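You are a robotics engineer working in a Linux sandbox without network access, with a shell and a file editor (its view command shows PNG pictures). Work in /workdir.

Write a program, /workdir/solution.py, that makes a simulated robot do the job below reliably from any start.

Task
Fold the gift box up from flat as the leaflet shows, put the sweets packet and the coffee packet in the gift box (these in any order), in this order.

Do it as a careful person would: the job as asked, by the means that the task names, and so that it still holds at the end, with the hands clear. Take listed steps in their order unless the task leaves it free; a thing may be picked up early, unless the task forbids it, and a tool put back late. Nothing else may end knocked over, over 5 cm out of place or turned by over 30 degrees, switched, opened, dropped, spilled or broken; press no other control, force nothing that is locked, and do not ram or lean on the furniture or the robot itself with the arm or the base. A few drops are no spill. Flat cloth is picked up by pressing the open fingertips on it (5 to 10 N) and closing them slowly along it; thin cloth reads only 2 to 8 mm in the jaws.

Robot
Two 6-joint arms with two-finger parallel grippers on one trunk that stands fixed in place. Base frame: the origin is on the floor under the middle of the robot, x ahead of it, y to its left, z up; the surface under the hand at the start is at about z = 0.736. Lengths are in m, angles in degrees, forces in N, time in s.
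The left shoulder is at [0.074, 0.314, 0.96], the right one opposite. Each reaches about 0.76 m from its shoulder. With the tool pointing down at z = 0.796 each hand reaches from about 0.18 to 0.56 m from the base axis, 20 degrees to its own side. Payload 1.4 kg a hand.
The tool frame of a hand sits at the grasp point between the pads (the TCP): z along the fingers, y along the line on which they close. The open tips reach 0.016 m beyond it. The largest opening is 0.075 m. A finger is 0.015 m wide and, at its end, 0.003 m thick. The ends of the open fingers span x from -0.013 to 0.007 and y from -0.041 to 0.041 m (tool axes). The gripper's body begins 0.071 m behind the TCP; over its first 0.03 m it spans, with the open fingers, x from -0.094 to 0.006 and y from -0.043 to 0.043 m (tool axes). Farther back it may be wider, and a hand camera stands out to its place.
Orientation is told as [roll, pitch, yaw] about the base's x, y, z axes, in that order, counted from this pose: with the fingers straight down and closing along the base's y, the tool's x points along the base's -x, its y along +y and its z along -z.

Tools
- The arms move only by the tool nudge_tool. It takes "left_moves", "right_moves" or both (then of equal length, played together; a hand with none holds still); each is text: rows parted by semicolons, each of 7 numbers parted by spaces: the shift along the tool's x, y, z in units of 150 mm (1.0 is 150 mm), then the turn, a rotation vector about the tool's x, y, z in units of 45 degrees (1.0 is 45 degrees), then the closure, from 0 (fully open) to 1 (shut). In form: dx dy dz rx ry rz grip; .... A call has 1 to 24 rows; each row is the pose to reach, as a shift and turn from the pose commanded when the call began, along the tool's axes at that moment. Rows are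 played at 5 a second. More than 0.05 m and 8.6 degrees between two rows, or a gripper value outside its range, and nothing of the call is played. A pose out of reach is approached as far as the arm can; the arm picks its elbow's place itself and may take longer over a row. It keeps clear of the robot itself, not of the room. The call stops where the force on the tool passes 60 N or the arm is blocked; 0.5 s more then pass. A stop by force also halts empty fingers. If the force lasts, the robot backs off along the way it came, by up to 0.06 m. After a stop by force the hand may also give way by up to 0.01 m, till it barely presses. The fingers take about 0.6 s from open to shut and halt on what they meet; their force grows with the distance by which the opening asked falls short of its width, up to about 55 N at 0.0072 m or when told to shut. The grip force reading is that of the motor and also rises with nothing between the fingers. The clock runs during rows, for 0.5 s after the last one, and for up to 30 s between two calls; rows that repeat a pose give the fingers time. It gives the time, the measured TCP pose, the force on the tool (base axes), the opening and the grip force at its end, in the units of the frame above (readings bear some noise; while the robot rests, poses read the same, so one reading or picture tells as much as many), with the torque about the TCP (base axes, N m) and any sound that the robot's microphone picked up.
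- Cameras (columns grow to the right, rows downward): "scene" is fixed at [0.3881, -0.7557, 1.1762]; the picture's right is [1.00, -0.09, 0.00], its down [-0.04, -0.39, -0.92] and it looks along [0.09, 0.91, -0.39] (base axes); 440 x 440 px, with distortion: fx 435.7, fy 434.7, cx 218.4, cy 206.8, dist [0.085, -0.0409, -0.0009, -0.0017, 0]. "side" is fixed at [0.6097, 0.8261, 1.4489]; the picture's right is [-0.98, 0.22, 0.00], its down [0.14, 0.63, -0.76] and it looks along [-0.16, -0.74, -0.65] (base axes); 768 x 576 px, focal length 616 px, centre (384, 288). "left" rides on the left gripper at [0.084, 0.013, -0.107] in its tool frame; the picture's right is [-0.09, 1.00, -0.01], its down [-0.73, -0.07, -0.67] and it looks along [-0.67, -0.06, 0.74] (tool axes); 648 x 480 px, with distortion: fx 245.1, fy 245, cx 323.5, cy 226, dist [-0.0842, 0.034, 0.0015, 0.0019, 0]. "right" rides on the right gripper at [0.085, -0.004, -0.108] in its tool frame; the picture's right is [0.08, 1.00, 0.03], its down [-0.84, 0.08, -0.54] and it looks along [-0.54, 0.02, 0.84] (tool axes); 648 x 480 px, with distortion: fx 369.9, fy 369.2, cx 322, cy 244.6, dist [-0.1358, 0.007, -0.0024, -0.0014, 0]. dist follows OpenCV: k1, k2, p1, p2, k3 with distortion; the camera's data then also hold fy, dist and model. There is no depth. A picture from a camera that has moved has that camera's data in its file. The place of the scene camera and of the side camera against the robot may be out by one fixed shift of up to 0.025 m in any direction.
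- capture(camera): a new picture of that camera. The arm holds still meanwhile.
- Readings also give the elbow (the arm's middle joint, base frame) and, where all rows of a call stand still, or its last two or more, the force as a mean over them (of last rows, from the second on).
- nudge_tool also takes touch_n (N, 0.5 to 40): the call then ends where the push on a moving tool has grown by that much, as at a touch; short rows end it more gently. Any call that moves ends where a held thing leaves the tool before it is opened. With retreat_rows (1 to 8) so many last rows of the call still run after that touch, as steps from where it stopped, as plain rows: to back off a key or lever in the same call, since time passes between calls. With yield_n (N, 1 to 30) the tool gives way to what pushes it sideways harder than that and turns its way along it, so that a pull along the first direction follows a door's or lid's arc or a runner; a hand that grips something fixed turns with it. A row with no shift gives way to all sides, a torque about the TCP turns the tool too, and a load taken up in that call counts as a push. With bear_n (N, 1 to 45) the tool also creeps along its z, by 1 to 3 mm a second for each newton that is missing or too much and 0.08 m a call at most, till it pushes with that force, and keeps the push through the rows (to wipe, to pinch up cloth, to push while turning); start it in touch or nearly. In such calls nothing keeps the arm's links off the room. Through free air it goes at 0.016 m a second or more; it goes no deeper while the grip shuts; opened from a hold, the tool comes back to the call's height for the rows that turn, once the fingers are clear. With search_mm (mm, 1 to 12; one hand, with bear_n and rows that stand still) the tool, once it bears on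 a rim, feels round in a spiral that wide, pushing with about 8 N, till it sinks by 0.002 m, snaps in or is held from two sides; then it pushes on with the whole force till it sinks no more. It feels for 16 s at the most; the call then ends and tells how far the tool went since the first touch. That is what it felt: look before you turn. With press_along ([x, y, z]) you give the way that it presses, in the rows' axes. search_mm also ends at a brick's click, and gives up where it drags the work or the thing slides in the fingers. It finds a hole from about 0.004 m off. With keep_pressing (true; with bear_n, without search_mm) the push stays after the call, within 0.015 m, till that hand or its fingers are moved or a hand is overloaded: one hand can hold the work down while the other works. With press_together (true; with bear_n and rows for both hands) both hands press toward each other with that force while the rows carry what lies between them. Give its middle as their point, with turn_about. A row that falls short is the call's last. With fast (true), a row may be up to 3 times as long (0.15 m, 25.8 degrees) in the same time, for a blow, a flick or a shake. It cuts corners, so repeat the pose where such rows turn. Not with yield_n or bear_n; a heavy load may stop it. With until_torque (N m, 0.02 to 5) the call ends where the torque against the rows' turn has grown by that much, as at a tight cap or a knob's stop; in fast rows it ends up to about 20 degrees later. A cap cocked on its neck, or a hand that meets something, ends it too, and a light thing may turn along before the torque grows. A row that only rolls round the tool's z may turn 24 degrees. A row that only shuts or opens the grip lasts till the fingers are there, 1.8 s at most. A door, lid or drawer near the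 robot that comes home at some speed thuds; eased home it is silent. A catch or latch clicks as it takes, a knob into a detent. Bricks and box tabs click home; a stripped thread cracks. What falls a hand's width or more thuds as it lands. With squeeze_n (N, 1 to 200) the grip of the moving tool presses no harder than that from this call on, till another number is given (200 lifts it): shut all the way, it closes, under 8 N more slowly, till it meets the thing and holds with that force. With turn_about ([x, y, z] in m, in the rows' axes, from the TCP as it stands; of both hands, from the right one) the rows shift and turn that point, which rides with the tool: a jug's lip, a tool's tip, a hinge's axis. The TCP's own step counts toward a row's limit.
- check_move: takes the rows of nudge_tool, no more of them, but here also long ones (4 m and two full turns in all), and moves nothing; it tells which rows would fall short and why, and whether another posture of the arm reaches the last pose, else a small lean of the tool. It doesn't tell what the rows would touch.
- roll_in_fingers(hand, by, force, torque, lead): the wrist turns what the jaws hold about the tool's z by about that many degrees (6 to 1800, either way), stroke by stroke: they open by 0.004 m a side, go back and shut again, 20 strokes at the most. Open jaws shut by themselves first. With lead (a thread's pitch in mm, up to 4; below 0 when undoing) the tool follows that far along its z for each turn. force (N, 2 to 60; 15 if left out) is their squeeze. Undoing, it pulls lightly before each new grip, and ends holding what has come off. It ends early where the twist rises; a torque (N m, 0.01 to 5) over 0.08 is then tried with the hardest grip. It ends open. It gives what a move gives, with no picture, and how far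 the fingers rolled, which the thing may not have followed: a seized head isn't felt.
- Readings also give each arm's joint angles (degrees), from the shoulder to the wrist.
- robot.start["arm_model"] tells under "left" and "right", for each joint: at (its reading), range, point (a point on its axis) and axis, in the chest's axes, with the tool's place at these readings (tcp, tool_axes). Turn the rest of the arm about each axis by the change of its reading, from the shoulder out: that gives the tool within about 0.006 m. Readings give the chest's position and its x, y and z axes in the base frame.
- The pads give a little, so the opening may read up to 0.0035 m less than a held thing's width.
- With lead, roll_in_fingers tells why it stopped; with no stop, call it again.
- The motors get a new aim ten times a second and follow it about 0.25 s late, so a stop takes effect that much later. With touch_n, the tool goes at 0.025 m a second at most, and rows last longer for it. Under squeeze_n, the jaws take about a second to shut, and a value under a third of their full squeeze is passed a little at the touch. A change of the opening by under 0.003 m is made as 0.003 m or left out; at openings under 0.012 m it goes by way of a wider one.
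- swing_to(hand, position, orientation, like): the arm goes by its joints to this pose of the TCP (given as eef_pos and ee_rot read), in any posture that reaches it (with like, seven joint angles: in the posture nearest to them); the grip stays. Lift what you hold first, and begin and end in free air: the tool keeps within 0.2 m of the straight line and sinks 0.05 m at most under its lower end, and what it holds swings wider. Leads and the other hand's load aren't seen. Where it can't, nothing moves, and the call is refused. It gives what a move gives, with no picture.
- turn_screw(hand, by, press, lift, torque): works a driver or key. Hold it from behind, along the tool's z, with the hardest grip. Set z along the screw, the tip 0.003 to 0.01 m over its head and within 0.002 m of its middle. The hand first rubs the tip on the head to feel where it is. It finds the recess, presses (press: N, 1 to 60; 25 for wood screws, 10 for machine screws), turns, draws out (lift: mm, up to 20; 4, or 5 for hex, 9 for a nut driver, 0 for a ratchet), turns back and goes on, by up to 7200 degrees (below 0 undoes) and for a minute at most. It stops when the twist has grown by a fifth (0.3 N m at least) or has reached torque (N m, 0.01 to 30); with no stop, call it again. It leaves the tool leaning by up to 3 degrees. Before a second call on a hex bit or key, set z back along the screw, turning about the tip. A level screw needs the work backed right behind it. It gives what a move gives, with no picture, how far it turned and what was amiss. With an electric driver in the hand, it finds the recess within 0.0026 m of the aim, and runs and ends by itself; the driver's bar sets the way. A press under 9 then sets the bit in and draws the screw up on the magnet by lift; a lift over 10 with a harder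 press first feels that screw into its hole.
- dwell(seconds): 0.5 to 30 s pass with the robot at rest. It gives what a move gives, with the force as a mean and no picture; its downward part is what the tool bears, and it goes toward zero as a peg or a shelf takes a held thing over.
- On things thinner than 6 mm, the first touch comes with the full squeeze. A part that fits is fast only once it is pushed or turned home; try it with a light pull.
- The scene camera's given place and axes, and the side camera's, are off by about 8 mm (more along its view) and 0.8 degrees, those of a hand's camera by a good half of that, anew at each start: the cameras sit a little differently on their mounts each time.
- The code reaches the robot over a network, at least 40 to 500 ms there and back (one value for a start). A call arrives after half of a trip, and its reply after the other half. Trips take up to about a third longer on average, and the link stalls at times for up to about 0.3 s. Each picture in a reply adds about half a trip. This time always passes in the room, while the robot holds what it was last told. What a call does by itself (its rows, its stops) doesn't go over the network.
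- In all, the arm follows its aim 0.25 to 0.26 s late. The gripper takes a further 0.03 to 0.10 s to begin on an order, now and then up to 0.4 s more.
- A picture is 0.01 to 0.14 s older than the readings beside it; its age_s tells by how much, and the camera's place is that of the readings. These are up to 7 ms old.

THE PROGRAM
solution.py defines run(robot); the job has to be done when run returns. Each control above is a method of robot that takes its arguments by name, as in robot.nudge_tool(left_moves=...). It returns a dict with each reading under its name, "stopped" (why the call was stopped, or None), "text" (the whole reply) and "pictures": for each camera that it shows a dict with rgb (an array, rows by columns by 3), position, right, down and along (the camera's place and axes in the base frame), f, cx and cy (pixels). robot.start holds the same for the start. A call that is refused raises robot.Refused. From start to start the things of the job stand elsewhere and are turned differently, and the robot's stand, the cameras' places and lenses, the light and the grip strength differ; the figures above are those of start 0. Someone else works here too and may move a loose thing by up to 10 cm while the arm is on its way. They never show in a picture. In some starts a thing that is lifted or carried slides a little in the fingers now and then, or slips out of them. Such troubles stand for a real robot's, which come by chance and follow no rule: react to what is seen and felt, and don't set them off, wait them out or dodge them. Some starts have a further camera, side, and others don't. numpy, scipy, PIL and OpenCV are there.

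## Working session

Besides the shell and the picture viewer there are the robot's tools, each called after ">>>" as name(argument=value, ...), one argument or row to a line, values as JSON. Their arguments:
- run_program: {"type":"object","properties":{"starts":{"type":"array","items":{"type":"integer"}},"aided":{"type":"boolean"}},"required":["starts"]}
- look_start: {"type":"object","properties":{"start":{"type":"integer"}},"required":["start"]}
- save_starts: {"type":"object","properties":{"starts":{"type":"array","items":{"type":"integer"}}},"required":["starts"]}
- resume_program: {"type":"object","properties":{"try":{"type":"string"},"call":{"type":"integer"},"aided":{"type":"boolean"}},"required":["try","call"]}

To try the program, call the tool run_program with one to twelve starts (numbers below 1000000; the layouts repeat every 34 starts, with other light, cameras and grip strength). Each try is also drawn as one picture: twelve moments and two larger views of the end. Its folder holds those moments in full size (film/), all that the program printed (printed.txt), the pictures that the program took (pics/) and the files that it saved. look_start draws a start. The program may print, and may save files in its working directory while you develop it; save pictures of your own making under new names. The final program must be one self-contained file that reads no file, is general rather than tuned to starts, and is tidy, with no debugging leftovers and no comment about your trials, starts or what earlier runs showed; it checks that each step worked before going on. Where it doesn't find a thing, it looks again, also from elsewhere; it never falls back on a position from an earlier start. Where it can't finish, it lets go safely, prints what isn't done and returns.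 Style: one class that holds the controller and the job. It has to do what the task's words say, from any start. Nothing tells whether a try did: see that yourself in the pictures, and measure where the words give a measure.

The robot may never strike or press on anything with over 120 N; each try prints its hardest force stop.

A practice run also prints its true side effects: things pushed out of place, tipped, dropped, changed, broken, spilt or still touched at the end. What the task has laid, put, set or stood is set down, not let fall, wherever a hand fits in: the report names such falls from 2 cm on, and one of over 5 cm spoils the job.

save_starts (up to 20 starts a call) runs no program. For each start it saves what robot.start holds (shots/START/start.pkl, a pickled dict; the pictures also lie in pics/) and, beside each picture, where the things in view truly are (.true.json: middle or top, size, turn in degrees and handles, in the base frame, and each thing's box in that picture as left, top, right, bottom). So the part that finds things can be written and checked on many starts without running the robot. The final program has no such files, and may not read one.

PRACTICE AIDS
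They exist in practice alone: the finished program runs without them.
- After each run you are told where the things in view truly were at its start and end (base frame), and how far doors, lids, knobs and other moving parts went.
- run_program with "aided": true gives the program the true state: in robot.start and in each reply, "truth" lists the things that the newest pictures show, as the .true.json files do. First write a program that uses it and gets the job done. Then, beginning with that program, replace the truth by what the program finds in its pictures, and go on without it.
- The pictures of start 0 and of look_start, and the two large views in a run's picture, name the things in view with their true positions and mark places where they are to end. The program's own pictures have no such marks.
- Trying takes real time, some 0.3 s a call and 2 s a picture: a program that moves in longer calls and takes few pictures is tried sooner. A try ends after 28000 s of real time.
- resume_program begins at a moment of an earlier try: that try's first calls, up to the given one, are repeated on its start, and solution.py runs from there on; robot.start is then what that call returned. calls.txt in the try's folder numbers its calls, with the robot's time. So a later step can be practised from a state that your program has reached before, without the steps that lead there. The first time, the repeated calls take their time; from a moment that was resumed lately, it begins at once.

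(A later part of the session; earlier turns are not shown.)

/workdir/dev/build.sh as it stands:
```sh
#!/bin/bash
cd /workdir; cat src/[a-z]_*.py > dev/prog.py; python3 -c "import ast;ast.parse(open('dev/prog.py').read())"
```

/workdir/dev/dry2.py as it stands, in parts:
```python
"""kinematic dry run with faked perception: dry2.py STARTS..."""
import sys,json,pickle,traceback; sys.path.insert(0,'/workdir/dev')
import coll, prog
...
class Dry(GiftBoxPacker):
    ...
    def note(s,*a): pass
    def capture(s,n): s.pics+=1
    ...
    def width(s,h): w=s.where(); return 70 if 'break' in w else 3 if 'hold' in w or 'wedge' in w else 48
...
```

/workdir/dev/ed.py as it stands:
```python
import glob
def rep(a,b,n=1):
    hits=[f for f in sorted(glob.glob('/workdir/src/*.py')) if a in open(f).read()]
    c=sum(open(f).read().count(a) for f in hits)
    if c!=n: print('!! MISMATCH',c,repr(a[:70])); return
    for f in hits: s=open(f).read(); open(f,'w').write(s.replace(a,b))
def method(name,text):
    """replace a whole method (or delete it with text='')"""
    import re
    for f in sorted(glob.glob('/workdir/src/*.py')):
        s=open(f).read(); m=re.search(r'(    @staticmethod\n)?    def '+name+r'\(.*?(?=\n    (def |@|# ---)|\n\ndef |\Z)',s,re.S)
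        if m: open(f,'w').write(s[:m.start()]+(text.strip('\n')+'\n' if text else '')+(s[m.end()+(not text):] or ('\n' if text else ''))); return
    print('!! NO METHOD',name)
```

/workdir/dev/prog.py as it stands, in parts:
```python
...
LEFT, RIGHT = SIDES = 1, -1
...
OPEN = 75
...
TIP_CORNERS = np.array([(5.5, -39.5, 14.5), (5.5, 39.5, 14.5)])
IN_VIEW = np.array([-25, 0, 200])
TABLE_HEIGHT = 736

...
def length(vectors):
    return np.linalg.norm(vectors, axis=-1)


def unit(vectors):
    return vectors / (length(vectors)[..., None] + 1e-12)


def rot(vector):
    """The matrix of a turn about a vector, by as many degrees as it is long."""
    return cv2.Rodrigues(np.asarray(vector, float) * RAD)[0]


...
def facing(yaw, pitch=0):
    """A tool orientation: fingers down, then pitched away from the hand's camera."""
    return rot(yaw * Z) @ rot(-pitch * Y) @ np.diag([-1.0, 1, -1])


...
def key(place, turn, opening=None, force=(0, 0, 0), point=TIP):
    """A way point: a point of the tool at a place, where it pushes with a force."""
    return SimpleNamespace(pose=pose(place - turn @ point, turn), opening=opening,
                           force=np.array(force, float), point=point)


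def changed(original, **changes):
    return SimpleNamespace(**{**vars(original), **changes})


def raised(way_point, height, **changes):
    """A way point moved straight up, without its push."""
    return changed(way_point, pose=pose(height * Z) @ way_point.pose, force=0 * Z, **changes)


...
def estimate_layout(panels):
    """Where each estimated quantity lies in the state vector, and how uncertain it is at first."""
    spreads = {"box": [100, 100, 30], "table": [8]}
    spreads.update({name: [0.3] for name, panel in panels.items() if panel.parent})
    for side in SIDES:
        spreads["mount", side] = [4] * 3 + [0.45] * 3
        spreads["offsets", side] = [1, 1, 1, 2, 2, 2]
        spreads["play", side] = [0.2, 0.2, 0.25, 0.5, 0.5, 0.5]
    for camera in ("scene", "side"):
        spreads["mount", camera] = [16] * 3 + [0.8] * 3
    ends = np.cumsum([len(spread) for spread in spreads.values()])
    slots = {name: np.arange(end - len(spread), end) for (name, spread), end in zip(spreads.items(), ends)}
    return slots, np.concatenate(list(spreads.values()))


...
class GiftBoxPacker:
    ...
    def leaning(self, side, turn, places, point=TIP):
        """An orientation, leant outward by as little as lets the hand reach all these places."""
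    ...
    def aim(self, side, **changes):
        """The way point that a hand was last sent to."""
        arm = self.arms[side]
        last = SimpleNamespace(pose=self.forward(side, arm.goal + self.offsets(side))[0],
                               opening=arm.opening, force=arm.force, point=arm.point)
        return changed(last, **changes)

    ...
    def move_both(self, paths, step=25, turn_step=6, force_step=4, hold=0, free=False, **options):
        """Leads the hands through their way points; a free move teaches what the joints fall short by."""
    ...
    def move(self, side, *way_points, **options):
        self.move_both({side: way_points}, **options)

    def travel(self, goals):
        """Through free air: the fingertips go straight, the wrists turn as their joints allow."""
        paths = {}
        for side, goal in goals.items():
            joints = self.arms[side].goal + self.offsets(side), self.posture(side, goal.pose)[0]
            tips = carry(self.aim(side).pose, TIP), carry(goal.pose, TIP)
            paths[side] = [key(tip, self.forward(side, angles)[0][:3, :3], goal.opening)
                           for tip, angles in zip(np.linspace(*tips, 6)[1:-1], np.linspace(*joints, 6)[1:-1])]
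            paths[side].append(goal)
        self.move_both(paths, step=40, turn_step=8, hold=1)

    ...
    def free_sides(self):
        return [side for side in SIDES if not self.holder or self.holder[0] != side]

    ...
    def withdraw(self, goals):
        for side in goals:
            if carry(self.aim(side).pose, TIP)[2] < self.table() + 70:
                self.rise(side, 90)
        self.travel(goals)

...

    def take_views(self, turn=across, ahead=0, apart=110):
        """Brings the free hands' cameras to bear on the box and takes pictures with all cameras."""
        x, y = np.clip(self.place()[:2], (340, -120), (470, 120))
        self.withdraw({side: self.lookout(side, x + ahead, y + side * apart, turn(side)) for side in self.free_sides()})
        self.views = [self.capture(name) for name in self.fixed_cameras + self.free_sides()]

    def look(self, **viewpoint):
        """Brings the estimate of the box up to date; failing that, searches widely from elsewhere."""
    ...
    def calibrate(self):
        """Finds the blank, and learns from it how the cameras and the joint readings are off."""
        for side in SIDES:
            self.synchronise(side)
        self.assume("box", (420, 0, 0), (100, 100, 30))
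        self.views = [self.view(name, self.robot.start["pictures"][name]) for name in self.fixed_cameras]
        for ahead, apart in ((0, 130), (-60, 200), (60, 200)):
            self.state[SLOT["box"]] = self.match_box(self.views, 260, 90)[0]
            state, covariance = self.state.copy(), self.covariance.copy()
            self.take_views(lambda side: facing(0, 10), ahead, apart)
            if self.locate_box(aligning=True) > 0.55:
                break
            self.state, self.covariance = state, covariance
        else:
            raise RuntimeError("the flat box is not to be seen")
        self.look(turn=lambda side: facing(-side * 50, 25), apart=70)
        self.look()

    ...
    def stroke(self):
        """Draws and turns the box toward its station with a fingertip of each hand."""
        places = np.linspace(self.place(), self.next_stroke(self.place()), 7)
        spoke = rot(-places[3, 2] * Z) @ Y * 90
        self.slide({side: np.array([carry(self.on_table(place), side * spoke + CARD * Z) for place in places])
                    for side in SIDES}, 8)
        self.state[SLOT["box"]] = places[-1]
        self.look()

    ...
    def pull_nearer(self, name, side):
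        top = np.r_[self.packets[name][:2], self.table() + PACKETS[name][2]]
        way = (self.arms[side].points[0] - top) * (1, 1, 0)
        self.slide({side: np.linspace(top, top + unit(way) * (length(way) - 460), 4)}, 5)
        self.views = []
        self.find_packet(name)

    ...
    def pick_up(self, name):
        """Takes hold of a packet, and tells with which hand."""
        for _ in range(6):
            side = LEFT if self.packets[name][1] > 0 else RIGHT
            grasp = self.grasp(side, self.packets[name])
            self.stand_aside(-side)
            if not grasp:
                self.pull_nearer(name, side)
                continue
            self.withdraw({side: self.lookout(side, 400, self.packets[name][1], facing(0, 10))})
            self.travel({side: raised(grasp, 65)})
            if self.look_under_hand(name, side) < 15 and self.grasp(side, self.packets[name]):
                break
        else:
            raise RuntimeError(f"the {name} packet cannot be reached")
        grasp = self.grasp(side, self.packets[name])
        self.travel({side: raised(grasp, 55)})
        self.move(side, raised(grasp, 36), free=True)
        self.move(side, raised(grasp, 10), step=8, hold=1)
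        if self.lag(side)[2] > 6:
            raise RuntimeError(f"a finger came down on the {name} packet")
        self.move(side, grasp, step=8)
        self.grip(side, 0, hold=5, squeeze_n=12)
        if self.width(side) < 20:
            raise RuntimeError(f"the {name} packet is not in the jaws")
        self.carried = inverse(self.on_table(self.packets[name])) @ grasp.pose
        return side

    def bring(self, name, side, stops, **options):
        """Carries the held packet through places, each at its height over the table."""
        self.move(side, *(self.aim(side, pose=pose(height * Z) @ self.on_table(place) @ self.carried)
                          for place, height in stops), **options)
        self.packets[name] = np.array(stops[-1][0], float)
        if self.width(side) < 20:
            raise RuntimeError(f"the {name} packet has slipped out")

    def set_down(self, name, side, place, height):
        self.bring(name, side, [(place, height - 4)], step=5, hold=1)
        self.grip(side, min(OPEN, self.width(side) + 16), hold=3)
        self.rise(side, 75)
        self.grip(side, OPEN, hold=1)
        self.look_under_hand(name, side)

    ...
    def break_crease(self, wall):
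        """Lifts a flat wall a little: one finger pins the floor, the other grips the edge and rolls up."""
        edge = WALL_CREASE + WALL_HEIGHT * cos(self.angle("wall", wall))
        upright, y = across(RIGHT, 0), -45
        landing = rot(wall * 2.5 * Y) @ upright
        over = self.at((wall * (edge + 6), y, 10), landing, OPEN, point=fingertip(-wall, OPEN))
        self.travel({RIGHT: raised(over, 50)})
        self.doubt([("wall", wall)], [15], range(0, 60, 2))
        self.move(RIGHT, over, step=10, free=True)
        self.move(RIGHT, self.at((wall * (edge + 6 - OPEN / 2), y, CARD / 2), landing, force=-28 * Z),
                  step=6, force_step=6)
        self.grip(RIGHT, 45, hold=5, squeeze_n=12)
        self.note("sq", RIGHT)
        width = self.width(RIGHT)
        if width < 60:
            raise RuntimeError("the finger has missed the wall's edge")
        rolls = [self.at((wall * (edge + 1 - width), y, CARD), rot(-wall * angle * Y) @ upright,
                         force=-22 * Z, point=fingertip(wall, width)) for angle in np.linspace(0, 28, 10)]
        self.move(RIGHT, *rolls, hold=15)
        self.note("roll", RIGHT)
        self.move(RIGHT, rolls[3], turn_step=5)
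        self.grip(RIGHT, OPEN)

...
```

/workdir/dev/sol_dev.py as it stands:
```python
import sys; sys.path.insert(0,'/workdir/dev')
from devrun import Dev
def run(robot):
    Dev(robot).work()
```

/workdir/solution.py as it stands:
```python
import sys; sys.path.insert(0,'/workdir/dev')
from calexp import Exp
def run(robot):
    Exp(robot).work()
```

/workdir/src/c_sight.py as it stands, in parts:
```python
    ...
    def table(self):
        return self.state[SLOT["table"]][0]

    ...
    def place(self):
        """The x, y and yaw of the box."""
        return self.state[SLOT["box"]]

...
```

```bash
cd /workdir && python3 - <<'EOF'
import sys; sys.path.insert(0,'/workdir/dev')
from ed import *
rep('[4] * 3 + [0.45] * 3','[3.5, 3.5, 6] + [0.45] * 3')
rep('[1, 1, 1, 2, 2, 2]','[0.8, 0.8, 1.2, 2.2, 2, 2]')
rep('[0.2, 0.2, 0.25, 0.5, 0.5, 0.5]','[0.22, 0.18, 0.22, 0.3, 0.3, 0.3]')
rep("IN_VIEW = np.array([-25, 0, 200])\n","")
method('lookout','''
    def lookout(self, side, x, y, turn, distance=200):
        """The way point from which a hand's camera sees a spot of the table beside the fingers."""
        spot, in_view = np.array([x, y, self.table()]), np.array([47 - 0.36 * distance, 0, distance])
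        return key(spot, self.leaning(side, turn, [spot], in_view), OPEN, point=in_view)
''')
method('take_views','''
    def take_views(self, turn=across, ahead=0, apart=110, distance=200):
        """Brings the free hands' cameras to bear on the box and takes pictures with all cameras."""
        x, y = np.clip(self.place()[:2], (340, -120), (470, 120))
        self.withdraw({side: self.lookout(side, x + ahead, y + side * apart, turn(side), distance)
                       for side in self.free_sides()})
        self.views = [self.capture(name) for name in self.fixed_cameras + self.free_sides()]
''')
rep('''        self.look(turn=lambda side: facing(-side * 50, 25), apart=70)
''','''        self.look(turn=lambda side: facing(-side * 45, 28), ahead=50, apart=70, distance=130)
        self.look(turn=lambda side: rot(-side * 30 * X) @ facing(0), ahead=-40, apart=110, distance=140)
        self.look(turn=lambda side: facing(-side * 60), apart=130, distance=110)
''')
method('grip','''
    def grip(self, side, opening, **options):
        """Opens or shuts the jaws, and waits until they have come to rest."""
        for _ in range(8):
            before = self.width(side)
            self.move(side, self.aim(side, opening=opening), hold=2, **options)
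            if min(abs(self.width(side) - before), abs(self.width(side) - opening)) < 1.5:
                break
''')
rep("self.grip(side, 0, hold=5, squeeze_n=12)","self.grip(side, 0, squeeze_n=12)\n        self.note(\"gripped\", side)")
rep("self.width(side) + 16), hold=3)","self.width(side) + 16))")
rep("self.grip(side, OPEN, hold=1)","self.grip(side, OPEN)")
rep("self.grip(RIGHT, 45, hold=5, squeeze_n=12)","self.move(RIGHT, self.aim(RIGHT, opening=45), hold=5, squeeze_n=12)")
rep("        self.bring(name, side, [(place, height - 4)], step=5, hold=1)\n","        self.bring(name, side, [(place, height - 4)], step=5, hold=1)\n        self.note(\"set down\", side)\n")
method('slide','''
    def catch_up(self, sides):
        """Pulls harder until hands that drag something over the table have got to their aims."""
        for _ in range(5):
            lags = {side: self.lag(side) * (1, 1, 0) for side in sides}
            self.note("drag", list(sides)[0])
            if max(map(length, lags.values())) < 5:
                break
            self.move_both({side: [self.aim(side, force=self.arms[side].force + np.clip(0.25 * lag, -3, 3))]
                            for side, lag in lags.items()}, hold=2)

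    def slide(self, tracks, press, turn):
        """Presses shut fingertips on something and draws it along each hand's track."""
        paths = {}
        for side, track in tracks.items():
            leant = self.leaning(side, turn(side), track[[0, -1]])
            pulls = 0.5 * unit(np.gradient(track, axis=0))
            paths[side] = [key(place, leant, 0, press * (pull - Z)) for place, pull in zip(track, pulls)]
        self.withdraw({side: raised(path[0], 75) for side, path in paths.items()})
        self.move_both({side: [raised(path[0], 12)] for side, path in paths.items()}, free=True)
        self.move_both({side: [changed(path[0], force=-press * Z), *path] for side, path in paths.items()},
                       step=10, force_step=3, hold=1)
        self.catch_up(tracks)
        self.move_both({side: [changed(path[-1], force=-press * Z), raised(path[-1], 0), raised(path[-1], 75)]
                        for side, path in paths.items()})
''')
rep("for side in SIDES}, 8)","for side in SIDES}, 6, lambda side: facing(-side * 70, 15))")
rep("(length(way) - 460), 4)}, 5)","(length(way) - 460), 4)}, 5, lambda side: facing(-side * 60, 15))")
rep("self.move_both(paths, step=40, turn_step=8, hold=1)","self.move_both(paths, step=40, turn_step=8, hold=1, squeeze_n=200)")
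EOF
cp dev/sol_dev.py solution.py; dev/build.sh && python3 dev/dry2.py pre $(seq 0 33) | grep -B1 "^  " | sed 's/rows.*//' | head -40
```

```text
15 E 179 
      gap are/calibrate/look/take_views/withdraw/travel 12
--
26 E 229 
      gap are/calibrate/look/take_views/withdraw/travel 13
--
33 E 221 
      gap are/calibrate/look/take_views/withdraw/travel 15
```

>>> run_program(
  starts=[4,24],
  aided=true,
)

```text
start 4: the program ran to its end; ended at 633 s after 354 calls; force stops 0; side effects: none; picture: runs/044_start4/film.png
truly, at the start (base frame, m): gift box middle [0.407, -0.094, 0.732], turned -87.0 degrees; sweets packet middle [0.253, 0.223, 0.745], turned -95.0 degrees; gift box inside top [0.411, -0.094, 0.734], turned -87.0 degrees; coffee packet middle [0.424, -0.394, 0.749], turned 28.0 degrees; gift box left front ear middle [0.306, 0.036, 0.732], turned to 0.0 degrees (shut 90.0, open 0.0); gift box left outer wall middle [0.4, 0.044, 0.732], turned to 0.0 degrees (shut 90.0, open 0.0); gift box left wall top middle [0.398, 0.076, 0.732], turned to 0.0 degrees (shut 90.0, open 0.0); gift box left inner wall middle [0.397, 0.108, 0.732], turned to 0.0 degrees (shut 90.0, open 0.0); gift box front wall middle [0.311, -0.099, 0.732], turned to 0.0 degrees (shut 90.0, open 0.0); gift box right front ear middle [0.319, -0.233, 0.732], turned to 0.0 degrees (shut 90.0, open 0.0); gift box right wall top middle [0.415, -0.263, 0.732], turned to 0.0 degrees (shut 90.0, open 0.0); gift box left back ear middle [0.494, 0.045, 0.732], turned to 0.0 degrees (shut 90.0, open 0.0); gift box right outer wall middle [0.414, -0.231, 0.732], turned to 0.0 degrees (shut 90.0, open 0.0); gift box right inner wall middle [0.417, -0.295, 0.732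], turned to 0.0 degrees (shut 90.0, open 0.0); gift box back wall middle [0.502, -0.089, 0.732], turned to 0.0 degrees (shut 90.0, open 0.0); gift box right back ear middle [0.508, -0.224, 0.732], turned to 0.0 degrees (shut 90.0, open 0.0)
truly, at the end (base frame, m): gift box middle [0.381, 0.058, 0.732], turned -89.0 degrees; sweets packet middle [0.408, 0.367, 0.745], turned 1.0 degrees; gift box inside top [0.385, 0.058, 0.734], turned -89.0 degrees; coffee packet middle [0.424, -0.394, 0.749], turned 28.0 degrees; gift box left back ear middle [0.433, 0.162, 0.771], turned to 91.9 degrees (shut 90.0, open 0.0); gift box back wall middle [0.461, 0.059, 0.758], turned to 61.5 degrees (shut 90.0, open 0.0); gift box right wall top middle [0.382, -0.095, 0.771], turned to 76.0 degrees (shut 90.0, open 0.0); gift box left front ear middle [0.335, 0.166, 0.766], turned to 82.0 degrees (shut 90.0, open 0.0); gift box left outer wall middle [0.379, 0.195, 0.732], turned to 0.6 degrees (shut 90.0, open 0.0); gift box right inner wall middle [0.382, -0.071, 0.757], turned to 103.6 degrees (shut 90.0, open 0.0); gift box right outer wall middle [0.382, -0.074, 0.75], turned to 37.5 degrees (shut 90.0, open 0.0); gift box right back ear middle [0.435, -0.045, 0.771], turned to 92.3 degrees (shut 90.0, open 0.0); gift box right front ear middle [0.337, -0.046, 0.767], turned to 92.7 degrees (shut 90.0, open 0.0); gift box left wall top middle [0.379, 0.228, 0.733], turned to -0.0 degrees (shut 90.0, open 0.0); gift box front wall middle [0.307, 0.057, 0.76], turned to 75.5 degrees (shut 90.0, open 0.0); gift box left inner wall middle [0.379, 0.259, 0.733], turned to -0.0 degrees (shut 90.0, open 0.0)
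truly, parts that move: gift box left front ear turns from 90 (shut) to 0 (open) degrees: 0 at the start, -16 to 143.4 on the way, 82 at the end; gift box left outer wall turns from 90 (shut) to 0 (open) degrees: 0 at the start, 0 to 1 on the way, 0.6 at the end; gift box left wall top turns from 90 (shut) to 0 (open) degrees: 0 at the start, 0 to 0 on the way, -0 at the end; gift box left inner wall turns from 90 (shut) to 0 (open) degrees: 0 at the start, 0 to 0 on the way, -0 at the end; gift box front wall turns from 90 (shut) to 0 (open) degrees: 0 at the start, 0 to 144.2 on the way, 75.5 at the end; gift box right front ear turns from 90 (shut) to 0 (open) degrees: 0 at the start, -16 to 151.6 on the way, 92.7 at the end; gift box right wall top turns from 90 (shut) to 0 (open) degrees: 0 at the start, 0 to 97.8 on the way, 76 at the end; gift box left back ear turns from 90 (shut) to 0 (open) degrees: 0 at the start, 0 to 160.1 on the way, 91.9 at the end

start 24: the program ran to its end; ended at 271 s after 181 calls; force stops 0; side effects: none; picture: runs/044_start24/film.png
truly, at the start (base frame, m): gift box middle [0.415, -0.119, 0.746], turned -1.0 degrees; sweets packet middle [0.52, 0.222, 0.76], turned 110.0 degrees; gift box inside top [0.415, -0.115, 0.747], turned -1.0 degrees; coffee packet middle [0.377, -0.386, 0.762], turned -15.0 degrees; gift box left front ear middle [0.278, -0.21, 0.746], turned to 0.0 degrees (shut 90.0, open 0.0); gift box front wall middle [0.413, -0.215, 0.746], turned to 0.0 degrees (shut 90.0, open 0.0); gift box left outer wall middle [0.278, -0.116, 0.746], turned to 0.0 degrees (shut 90.0, open 0.0); gift box left wall top middle [0.245, -0.115, 0.746], turned to 0.0 degrees (shut 90.0, open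 0.0); gift box left inner wall middle [0.214, -0.114, 0.746], turned to 0.0 degrees (shut 90.0, open 0.0); gift box left back ear middle [0.283, -0.022, 0.746], turned to 0.0 degrees (shut 90.0, open 0.0); gift box right front ear middle [0.548, -0.217, 0.746], turned to 0.0 degrees (shut 90.0, open 0.0); gift box back wall middle [0.418, -0.024, 0.746], turned to 0.0 degrees (shut 90.0, open 0.0); gift box right outer wall middle [0.553, -0.123, 0.746], turned to 0.0 degrees (shut 90.0, open 0.0); gift box right wall top middle [0.585, -0.123, 0.746], turned to 0.0 degrees (shut 90.0, open 0.0); gift box right back ear middle [0.552, -0.028, 0.746], turned to 0.0 degrees (shut 90.0, open 0.0); gift box right inner wall middle [0.617, -0.124, 0.746], turned to 0.0 degrees (shut 90.0, open 0.0)
truly, at the end (base frame, m): gift box middle [0.379, 0.006, 0.746], turned -79.0 degrees; sweets packet middle [0.381, 0.371, 0.76], turned -179.0 degrees; gift box inside top [0.383, 0.006, 0.747], turned -79.0 degrees; coffee packet middle [0.377, -0.386, 0.762], turned -15.0 degrees; gift box right inner wall middle [0.418, -0.192, 0.746], turned to 0.0 degrees (shut 90.0, open 0.0); gift box right wall top middle [0.412, -0.161, 0.746], turned to 0.0 degrees (shut 90.0, open 0.0); gift box left inner wall middle [0.34, 0.203, 0.746], turned to -0.0 degrees (shut 90.0, open 0.0); gift box left wall top middle [0.346, 0.172, 0.746], turned to -0.0 degrees (shut 90.0, open 0.0); gift box right outer wall middle [0.406, -0.129, 0.746], turned to 0.0 degrees (shut 90.0, open 0.0); gift box left outer wall middle [0.353, 0.14, 0.746], turned to 0.0 degrees (shut 90.0, open 0.0); gift box left back ear middle [0.446, 0.156, 0.746], turned to 0.1 degrees (shut 90.0, open 0.0); gift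 box right front ear middle [0.313, -0.145, 0.746], turned to 0.1 degrees (shut 90.0, open 0.0); gift box right back ear middle [0.498, -0.108, 0.746], turned to 0.1 degrees (shut 90.0, open 0.0); gift box left front ear middle [0.261, 0.119, 0.746], turned to 0.1 degrees (shut 90.0, open 0.0); gift box back wall middle [0.473, 0.024, 0.746], turned to 0.0 degrees (shut 90.0, open 0.0); gift box front wall middle [0.285, -0.013, 0.746], turned to 0.0 degrees (shut 90.0, open 0.0)
truly, parts that move: gift box left front ear turns from 90 (shut) to 0 (open) degrees: 0 at the start, 0 to 0.1 on the way, 0.1 at the end; gift box front wall turns from 90 (shut) to 0 (open) degrees: 0 at the start, 0 to 0 on the way, 0 at the end; gift box left outer wall turns from 90 (shut) to 0 (open) degrees: 0 at the start, 0 to 0.1 on the way, 0 at the end; gift box left wall top turns from 90 (shut) to 0 (open) degrees: 0 at the start, 0 to 0 on the way, -0 at the end; gift box left inner wall turns from 90 (shut) to 0 (open) degrees: 0 at the start, 0 to 0 on the way, -0 at the end; gift box left back ear turns from 90 (shut) to 0 (open) degrees: 0 at the start, 0 to 0.1 on the way, 0.1 at the end; gift box right front ear turns from 90 (shut) to 0 (open) degrees: 0 at the start, 0 to 0.1 on the way, 0.1 at the end; gift box back wall turns from 90 (shut) to 0 (open) degrees: 0 at the start, 0 to 0 on the way, 0 at the end
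```

```bash
cd /workdir && cut -c1-170 runs/044_start4/log.txt | head -120
```

```text
cams ['scene', 'side']
look1 4s q0.94 [404,-95,3] W[0,0] err[-3,-1,0] z-2
look2 8s q0.92 [404,-94,3] W[0,0] err[-3,0,0] z-1
look3 12s q0.92 [402,-95,3] W[0,0] err[-5,-1,0] z0
look4 16s q0.90 [402,-94,3] W[0,0] err[-5,0,0] z0
look5 20s q0.94 [402,-94,3] W[0,0] err[-5,0,0] z0
find7 sweets [248,223,-96] [0.63, 0.04] err[-5,0,-1]
find9 coffee [420,-397,29] [0.02, 0.52] err[-4,-3,1]
edge 273 offsets [-0.4  0.2  0.1  2.1  0.6  1.2] [-0.1 -0.2  0.   1.2  0.  -0.5] [5,6,-1] [3,2,-9]
== 0 putting the sweets aside
under10 sweets [246,222,-93] 0.88 err[-7,-1,2]
  [gripped] 53s moved[0,0,0] W[0,0] |l [-138,322,9] lag[-2,1,0] F[5,1,1] w50
  [set down] 59s moved[0,0,0] W[0,0] |l [22,464,8] lag[2,-2,-3] F[-2,1,6] w50
under11 sweets [398,371,0] 0.93 err[-10,4,-1]
look12 67s q0.93 [402,-94,3] W[0,0] err[-5,0,0] z0
== 1 laying the blank straight
  [drag] 75s moved[-4,85,-1] W[0,0] |l [7,183,4] lag[-7,1,-1] F[3,-5,5] w0
  [drag] 76s moved[-5,86,-1] W[0,0] |l [2,182,2] lag[-2,2,1] F[0,0,10] w0
look13 81s q0.96 [398,-8,2] W[0,0] err[-5,0,0] z0
== 2 raising the near wall
  [sq] 89s moved[-3,-1,0] W[0,0] |r [-97,-42,3] lag[4,-3,-1] F[0,-1,20] w66
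  [roll] 95s moved[-3,-1,0] W[35,0] |r [-61,-44,4] lag[1,-1,-1] F[-3,-2,21] w64
look14 102s q0.95 [395,-9,1] W[13,0] err[-5,0,0] z0
== 3 raising the near wall
  [down] 109s moved[2,0,0] W[14,0] |r [-89,-58,11] lag[1,-2,-3] F[-4,-2,2] w62
  [sq] 111s moved[15,3,-2] W[23,0] |r [-94,-53,18] lag[-10,-8,-12] F[2,2,0] w24
  [up] 117s moved[20,4,-1] tilt3 W[68,3] |r [-63,-55,55] lag[-10,-6,-7] F[-6,-3,2] w4
  [114] 122s moved[17,7,0] W[110,1] |r [-34,-56,48] lag[-13,-5,-4] F[-6,-3,6] w2
look15 128s q0.92 [405,-7,1] W[60,0] err[-4,-1,0] z0
== 4 raising the far wall
  [sq] 138s moved[-1,-1,0] W[61,1] |r [90,-39,0] lag[3,-6,2] F[1,1,25] w68
  [roll] 144s moved[-1,-1,0] W[61,35] |r [50,-40,2] lag[8,-5,2] F[2,1,21] w65
look16 151s q0.92 [400,-8,1] W[60,12] err[-4,0,0] z-0
== 5 raising the far wall
  [down] 159s moved[0,0,0] W[61,14] |r [98,-58,10] lag[-9,-2,-2] F[8,1,0] w60
  [sq] 160s moved[0,0,0] W[60,20] |r [108,-60,16] lag[-4,0,-10] F[-3,0,4] w25
  [up] 167s moved[-29,-7,0] tilt3 W[60,46] |r [70,-64,49] lag[4,4,1] F[12,4,0] w8
  [114] 172s moved[-9,-5,-1] W[60,111] |r [38,-64,50] lag[9,4,-4] F[0,0,7] w2
look17 178s q0.91 [393,-9,0] W[60,59] err[-6,-1,0] z-0
== 6 creasing the near wall
  [pinched] 187s moved[-2,-1,-1] W[60,87] |r [67,-59,34] lag[1,-1,0] F[8,1,0] w2
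look18 191s q0.87 [389,1,-1] W[60,85] err[-5,0,0] z-0
  [over] 203s moved[1,0,0] W[144,88] L[-16,0] R[-16,0] |l [-32,49,29] lag[4,1,-13] F[-8,4,15] w0
look19 208s q0.94 [388,1,-1] W[83,85] err[-7,0,0] z-0
== 7 folding the far left ear
  [ear] 221s moved[-1,0,0] W[83,88] L[-3,160] R[-3,0] |l [51,77,43] lag[-6,-5,-2] F[-6,5,2] w0
look20 226s q0.93 [388,1,-1] W[83,85] L[0,90] err[-6,0,0] z-0
== 8 folding the near left ear
look21 232s q0.90 [374,0,-4] W[82,60] L[0,91] err[-6,-1,0] z-0
  [pinched] 241s moved[3,2,0] tilt1 W[86,61] L[-3,92] R[-3,0] |r [-65,-57,35] lag[-3,-3,-1] F[-5,-3,1] w2
look22 245s q0.96 [392,1,0] W[86,59] L[0,91] err[-6,0,0] z-0
  [ear] 258s moved[1,-1,-1] W[87,61] L[143,92] R[-3,0] |l [-38,73,43] lag[-7,-1,-2] F[6,-2,-1] w0
look23 262s q0.95 [393,1,-1] W[86,60] L[83,91] err[-6,1,0] z-0
== 9 folding the near right ear
look24 269s q0.95 [392,0,-1] W[82,59] L[82,91] err[-6,0,0] z-0
  [pinched] 277s moved[5,-3,-1] W[86,61] L[82,92] R[-3,0] |l [-63,57,37] lag[-5,3,-3] F[-6,3,0] w2
look25 281s q0.94 [397,0,-1] W[86,60] L[82,91] err[-6,0,0] z-0
  [ear] 294s moved[3,2,2] W[87,61] L[82,92] R[152,0] |r [-38,-71,43] lag[-7,-1,-2] F[7,3,-2] w0
look26 299s q0.95 [400,2,1] W[86,59] L[81,91] R[85,0] err[-6,0,0] z-0
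== 10 folding the far right ear
look27 305s q0.94 [398,3,2] W[81,59] L[82,91] R[85,0] err[-6,0,0] z-0
  [pinched] 314s moved[-4,5,0] W[81,86] L[82,92] R[87,0] |l [64,59,37] lag[4,1,-3] F[8,-3,2] w2
look28 318s q0.95 [394,5,0] W[81,86] L[82,91] R[85,0] err[-6,0,0] z-0
  [ear] 330s moved[0,0,0] W[81,88] L[82,92] R[87,158] |r [50,-78,45] lag[-5,5,-4] F[-7,-5,2] w0
look29 335s q0.95 [394,5,0] W[81,86] L[82,90] R[85,90] err[-6,0,0] z-0
== 11 locking the right end
look30 341s q0.95 [389,52,0] W[81,86] L[82,90] R[85,89] err[-6,0,0] z-0
  [lift] 348s moved[1,0,0] tilt13 W[81,74] L[82,92] R[87,91|1,0,0] |r [22,-257,12] lag[-2,2,0] F[0,-1,2] w0
  [set] 351s moved[-5,5,0] W[81,86] L[82,92] R[87,91|11,6,6] |r [19,-208,22] lag[1,3,6] F[6,-4,-5] w0
  [upright] 358s moved[-5,5,0] W[81,86] L[82,92] R[89,91|87,1,1] |r [19,-105,42] lag[1,-3,0] F[6,-4,-4] w0
  [rolled] 369s moved[-5,5,0] W[84,86] L[82,92] R[89,91|87,83,41] |r [23,-67,43] lag[-3,-6,-5] F[0,2,5] w44
  [deep] 372s moved[-5,5,0] W[86,86] L[82,92] R[90,90|89,98,51] |r [24,-106,18] lag[-4,-8,-7] F[0,2,8] w35
  [pinch] 376s moved[-5,5,0] W[84,86] L[82,92|1,0,0] R[90,90|90,70,110] |r [24,-101,20] lag[-4,-5,-6] F[7,5,0] w9
  [open] 382s moved[-4,5,0] W[84,86] L[82,92|1,0,0] R[90,90|90,70,108] |r [21,-103,18] lag[-1,-3,-4] F[-10,-5,1] w28
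look31 388s q0.92 [385,56,0] W[83,85] L[81,89] R[86,89|88,56,95] err[-6,-1,0] z-0 TRUE W[84,87] L[82,92|1,0,0] R[90,90|90,70,108]
== 12 locking the right end
  [lift] 395s moved[7,-3,0] tilt4 W[84,84] L[82,92|1,0,0] R[90,90|90,70,107] |r [20,-256,12] lag[0,1,0] F[1,-2,3] w0
  [set] 398s moved[-4,3,0] W[84,86] L[82,92|1,0,0] R[90,90|90,70,107] |r [23,-203,27] lag[-3,-2,1] F[5,-2,-4] w0
  [upright] 405s moved[-4,3,0] W[84,86] L[82,92|1,0,0] R[90,90|90,69,108] |r [18,-104,45] lag[2,-4,-3] F[-2,-6,-3] w0
  [rolled] 417s moved[-4,3,0] W[87,86] L[82,92|1,0,0] R[77,90|21,62,66] |r [22,-92,41] lag[-2,19,-6] F[0,-2,7] w46
  [deep] 420s moved[-4,3,0] W[83,86] L[82,92|1,0,0] R[94,94|20,86,94] |r [21,-122,20] lag[-1,8,-7] F[-1,-2,8] w34
  [pinch] 423s moved[-4,3,0] W[82,86] L[82,92|1,0,0] R[87,90|25,78,104] |r [22,-101,17] lag[-2,-5,-3] F[3,2,0] w2
  [open] 430s moved[-4,3,0] W[78,86] L[82,92|1,0,0] R[87,91|27,78,104] |r [22,-102,17] lag[-2,-4,-3] F[2,2,3] w27
look32 436s q0.86 [381,59,0] W[78,84] L[81,89] R[89,94|33,67,110] err[-6,-1,0] z-0 TRUE W[78,86] L[82,92|1,0,0] R[90,95|33,78,102]
== 13 locking the right end
  [lift] 443s moved[9,-3,0] tilt13 W[76,74] L[82,92|1,0,0] R[93,91|34,78,101] |r [21,-254,12] lag[-1,-1,0] F[-1,-1,2] w0
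  [set] 446s moved[-1,1,0] W[76,86] L[82,92|1,0,0] R[90,97|35,80,100] |r [22,-205,27] lag[-2,0,1] F[4,-2,-4] w0
  [upright] 453s moved[-1,1,0] W[76,86] L[82,92|1,0,0] R[118,132|90,69,113] |r [19,-103,63] lag[1,-5,-21] F[-5,-5,0] w0
  [rolled] 464s moved[-1,1,0] W[76,86] L[82,92|1,0,0] R[97,99|40,74,105] |r [26,-82,32] lag[-6,9,4] F[-2,-1,2] w44
  [deep] 467s moved[-1,1,0] W[76,86] L[82,92|1,0,0] R[87,91|36,80,104] |r [25,-112,15] lag[-5,-2,-3] F[-1,1,6] w35
  [pinch] 471s moved[-1,1,0] W[76,86] L[82,92|1,0,0] R[87,90|39,80,103] |r [19,-103,14] lag[1,-3,0] F[6,5,0] w2
  [open] 477s moved[0,1,0] W[76,86] L[82,92|1,0,0] R[87,91|28,79,104] |r [23,-101,16] lag[-3,-5,-2] F[1,1,2] w28
look33 482s q0.85 [382,60,0] W[75,84] L[80,89] R[88,95|38,66,112] err[-5,-1,0] z-1 TRUE W[76,86] L[82,92|1,0,0] R[87,94|39,78,104]
== 14 locking the right end
  [lift] 490s moved[12,-5,0] tilt13 W[76,74] L[82,92|1,0,0] R[90,91|39,78,102] |r [20,-253,13] lag[0,-2,-1] F[0,-1,3] w0
  [set] 493s moved[-4,-2,0] W[76,85] L[82,92|1,0,0] R[90,96|39,79,102] |r [20,-206,25] lag[0,1,3] F[6,-2,-5] w0
  [upright] 500s moved[-4,-1,0] W[76,85] L[82,92|1,0,0] R[118,140|93,67,116] |r [22,-105,61] lag[-2,-3,-19] F[-4,-7,2] w0
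  [rolled] 511s moved[-4,-1,0] W[76,85] L[82,92|1,0,0] R[95,98|39,74,105] |r [25,-84,32] lag[-5,11,5] F[-3,-2,3] w45
  [deep] 514s moved[-4,-1,0] W[76,85] L[82,92|1,0,0] R[95,98|39,74,105] |r [26,-115,21] lag[-6,1,-9] F[-2,0,9] w36
  [pinch] 518s moved[-4,-1,0] W[76,85] L[82,92|1,0,0] R[87,90|39,76,106] |r [20,-105,17] lag[0,-1,-3] F[4,4,1] w2
  [open] 524s moved[-3,-1,0] W[76,85] L[82,92|1,0,0] R[87,91|29,77,107] |r [21,-103,17] lag[-1,-3,-3] F[5,6,1] w28
look34 529s q0.86 [379,59,0] W[74,84] L[80,89] R[90,97|37,63,114] err[-5,-1,0] z-1 TRUE W[76,85] L[82,92|1,0,0] R[91,97|38,76,104]
== 15 locking the right end
  [lift] 537s moved[14,-5,-1] tilt15 W[76,73] L[82,92|1,0,0] R[91,91|38,76,104] |r [21,-256,12] lag[-1,1,0] F[0,-2,3] w0
  [set] 540s moved[2,-2,0] W[76,85] L[82,92|1,0,0] R[91,96|41,77,104] |r [20,-204,28] lag[0,-1,0] F[4,-2,-4] w0
  [upright] 547s moved[2,-1,0] W[76,85] L[82,92|1,0,0] R[116,136|92,68,115] |r [21,-106,54] lag[-1,-2,-12] F[-3,-6,-1] w0
  [rolled] 558s moved[2,-1,0] W[76,85] L[82,92|1,0,0] R[96,98|41,74,106] |r [26,-84,33] lag[-6,10,4] F[1,2,3] w45
  [deep] 561s moved[2,-1,1] W[76,85] L[82,92|1,0,0] R[87,91|32,79,105] |r [26,-114,14] lag[-6,0,-2] F[0,0,6] w36
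  [pinch] 565s moved[2,-1,1] W[76,85] L[82,92|1,0,0] R[87,90|41,79,104] |r [19,-105,13] lag[1,-1,1] F[6,5,0] w2
  [open] 572s moved[2,-2,0] W[76,85] L[82,92|1,0,0] R[87,91|32,78,105] |r [24,-102,15] lag[-4,-4,-1] F[-1,0,2] w27
look35 577s q0.87 [382,58,1] W[74,84] L[80,89] R[88,96|40,67,113] err[-4,0,1] z-1 TRUE W[76,85] L[82,92|1,0,0] R[88,94|40,78,104]
== 16 locking the right end
  [lift] 584s moved[13,-4,0] tilt15 W[76,73] L[82,92|1,0,0] R[90,91|40,78,103] |r [19,-253,12] lag[1,-2,0] F[0,-1,3] w0
  [set] 588s moved[-1,1,0] W[76,85] L[82,92|1,0,0] R[90,96|41,78,103] |r [22,-206,26] lag[-2,1,2] F[6,-2,-3] w0
  [upright] 594s moved[-1,2,0] W[76,85] L[82,92|1,0,0] R[111,113|87,71,112] |r [19,-108,43] lag[1,0,-1] F[7,-4,-4] w0
  [rolled] 606s moved[-1,2,0] W[76,85] L[82,92|1,0,0] R[95,98|40,74,106] |r [25,-84,32] lag[-6,11,5] F[-1,0,3] w44
  [deep] 608s moved[-1,2,0] W[76,85] L[82,92|1,0,0] R[87,91|37,79,104] |r [26,-116,18] lag[-6,2,-6] F[0,0,6] w35
  [pinch] 612s moved[-1,2,0] W[76,85] L[82,92|1,0,0] R[87,89|41,79,104] |r [22,-103,16] lag[-2,-3,-2] F[4,4,0] w2
  [open] 618s moved[-1,1,0] W[76,85] L[82,92|1,0,0] R[87,90|23,78,106] |r [20,-104,15] lag[0,-2,-1] F[0,2,2] w28
look36 624s q0.85 [381,59,1] W[74,84] L[80,89] R[91,97|36,64,113] err[-4,0,0] z-1 TRUE W[76,85] L[82,92|1,0,0] R[92,97|36,76,104]
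```

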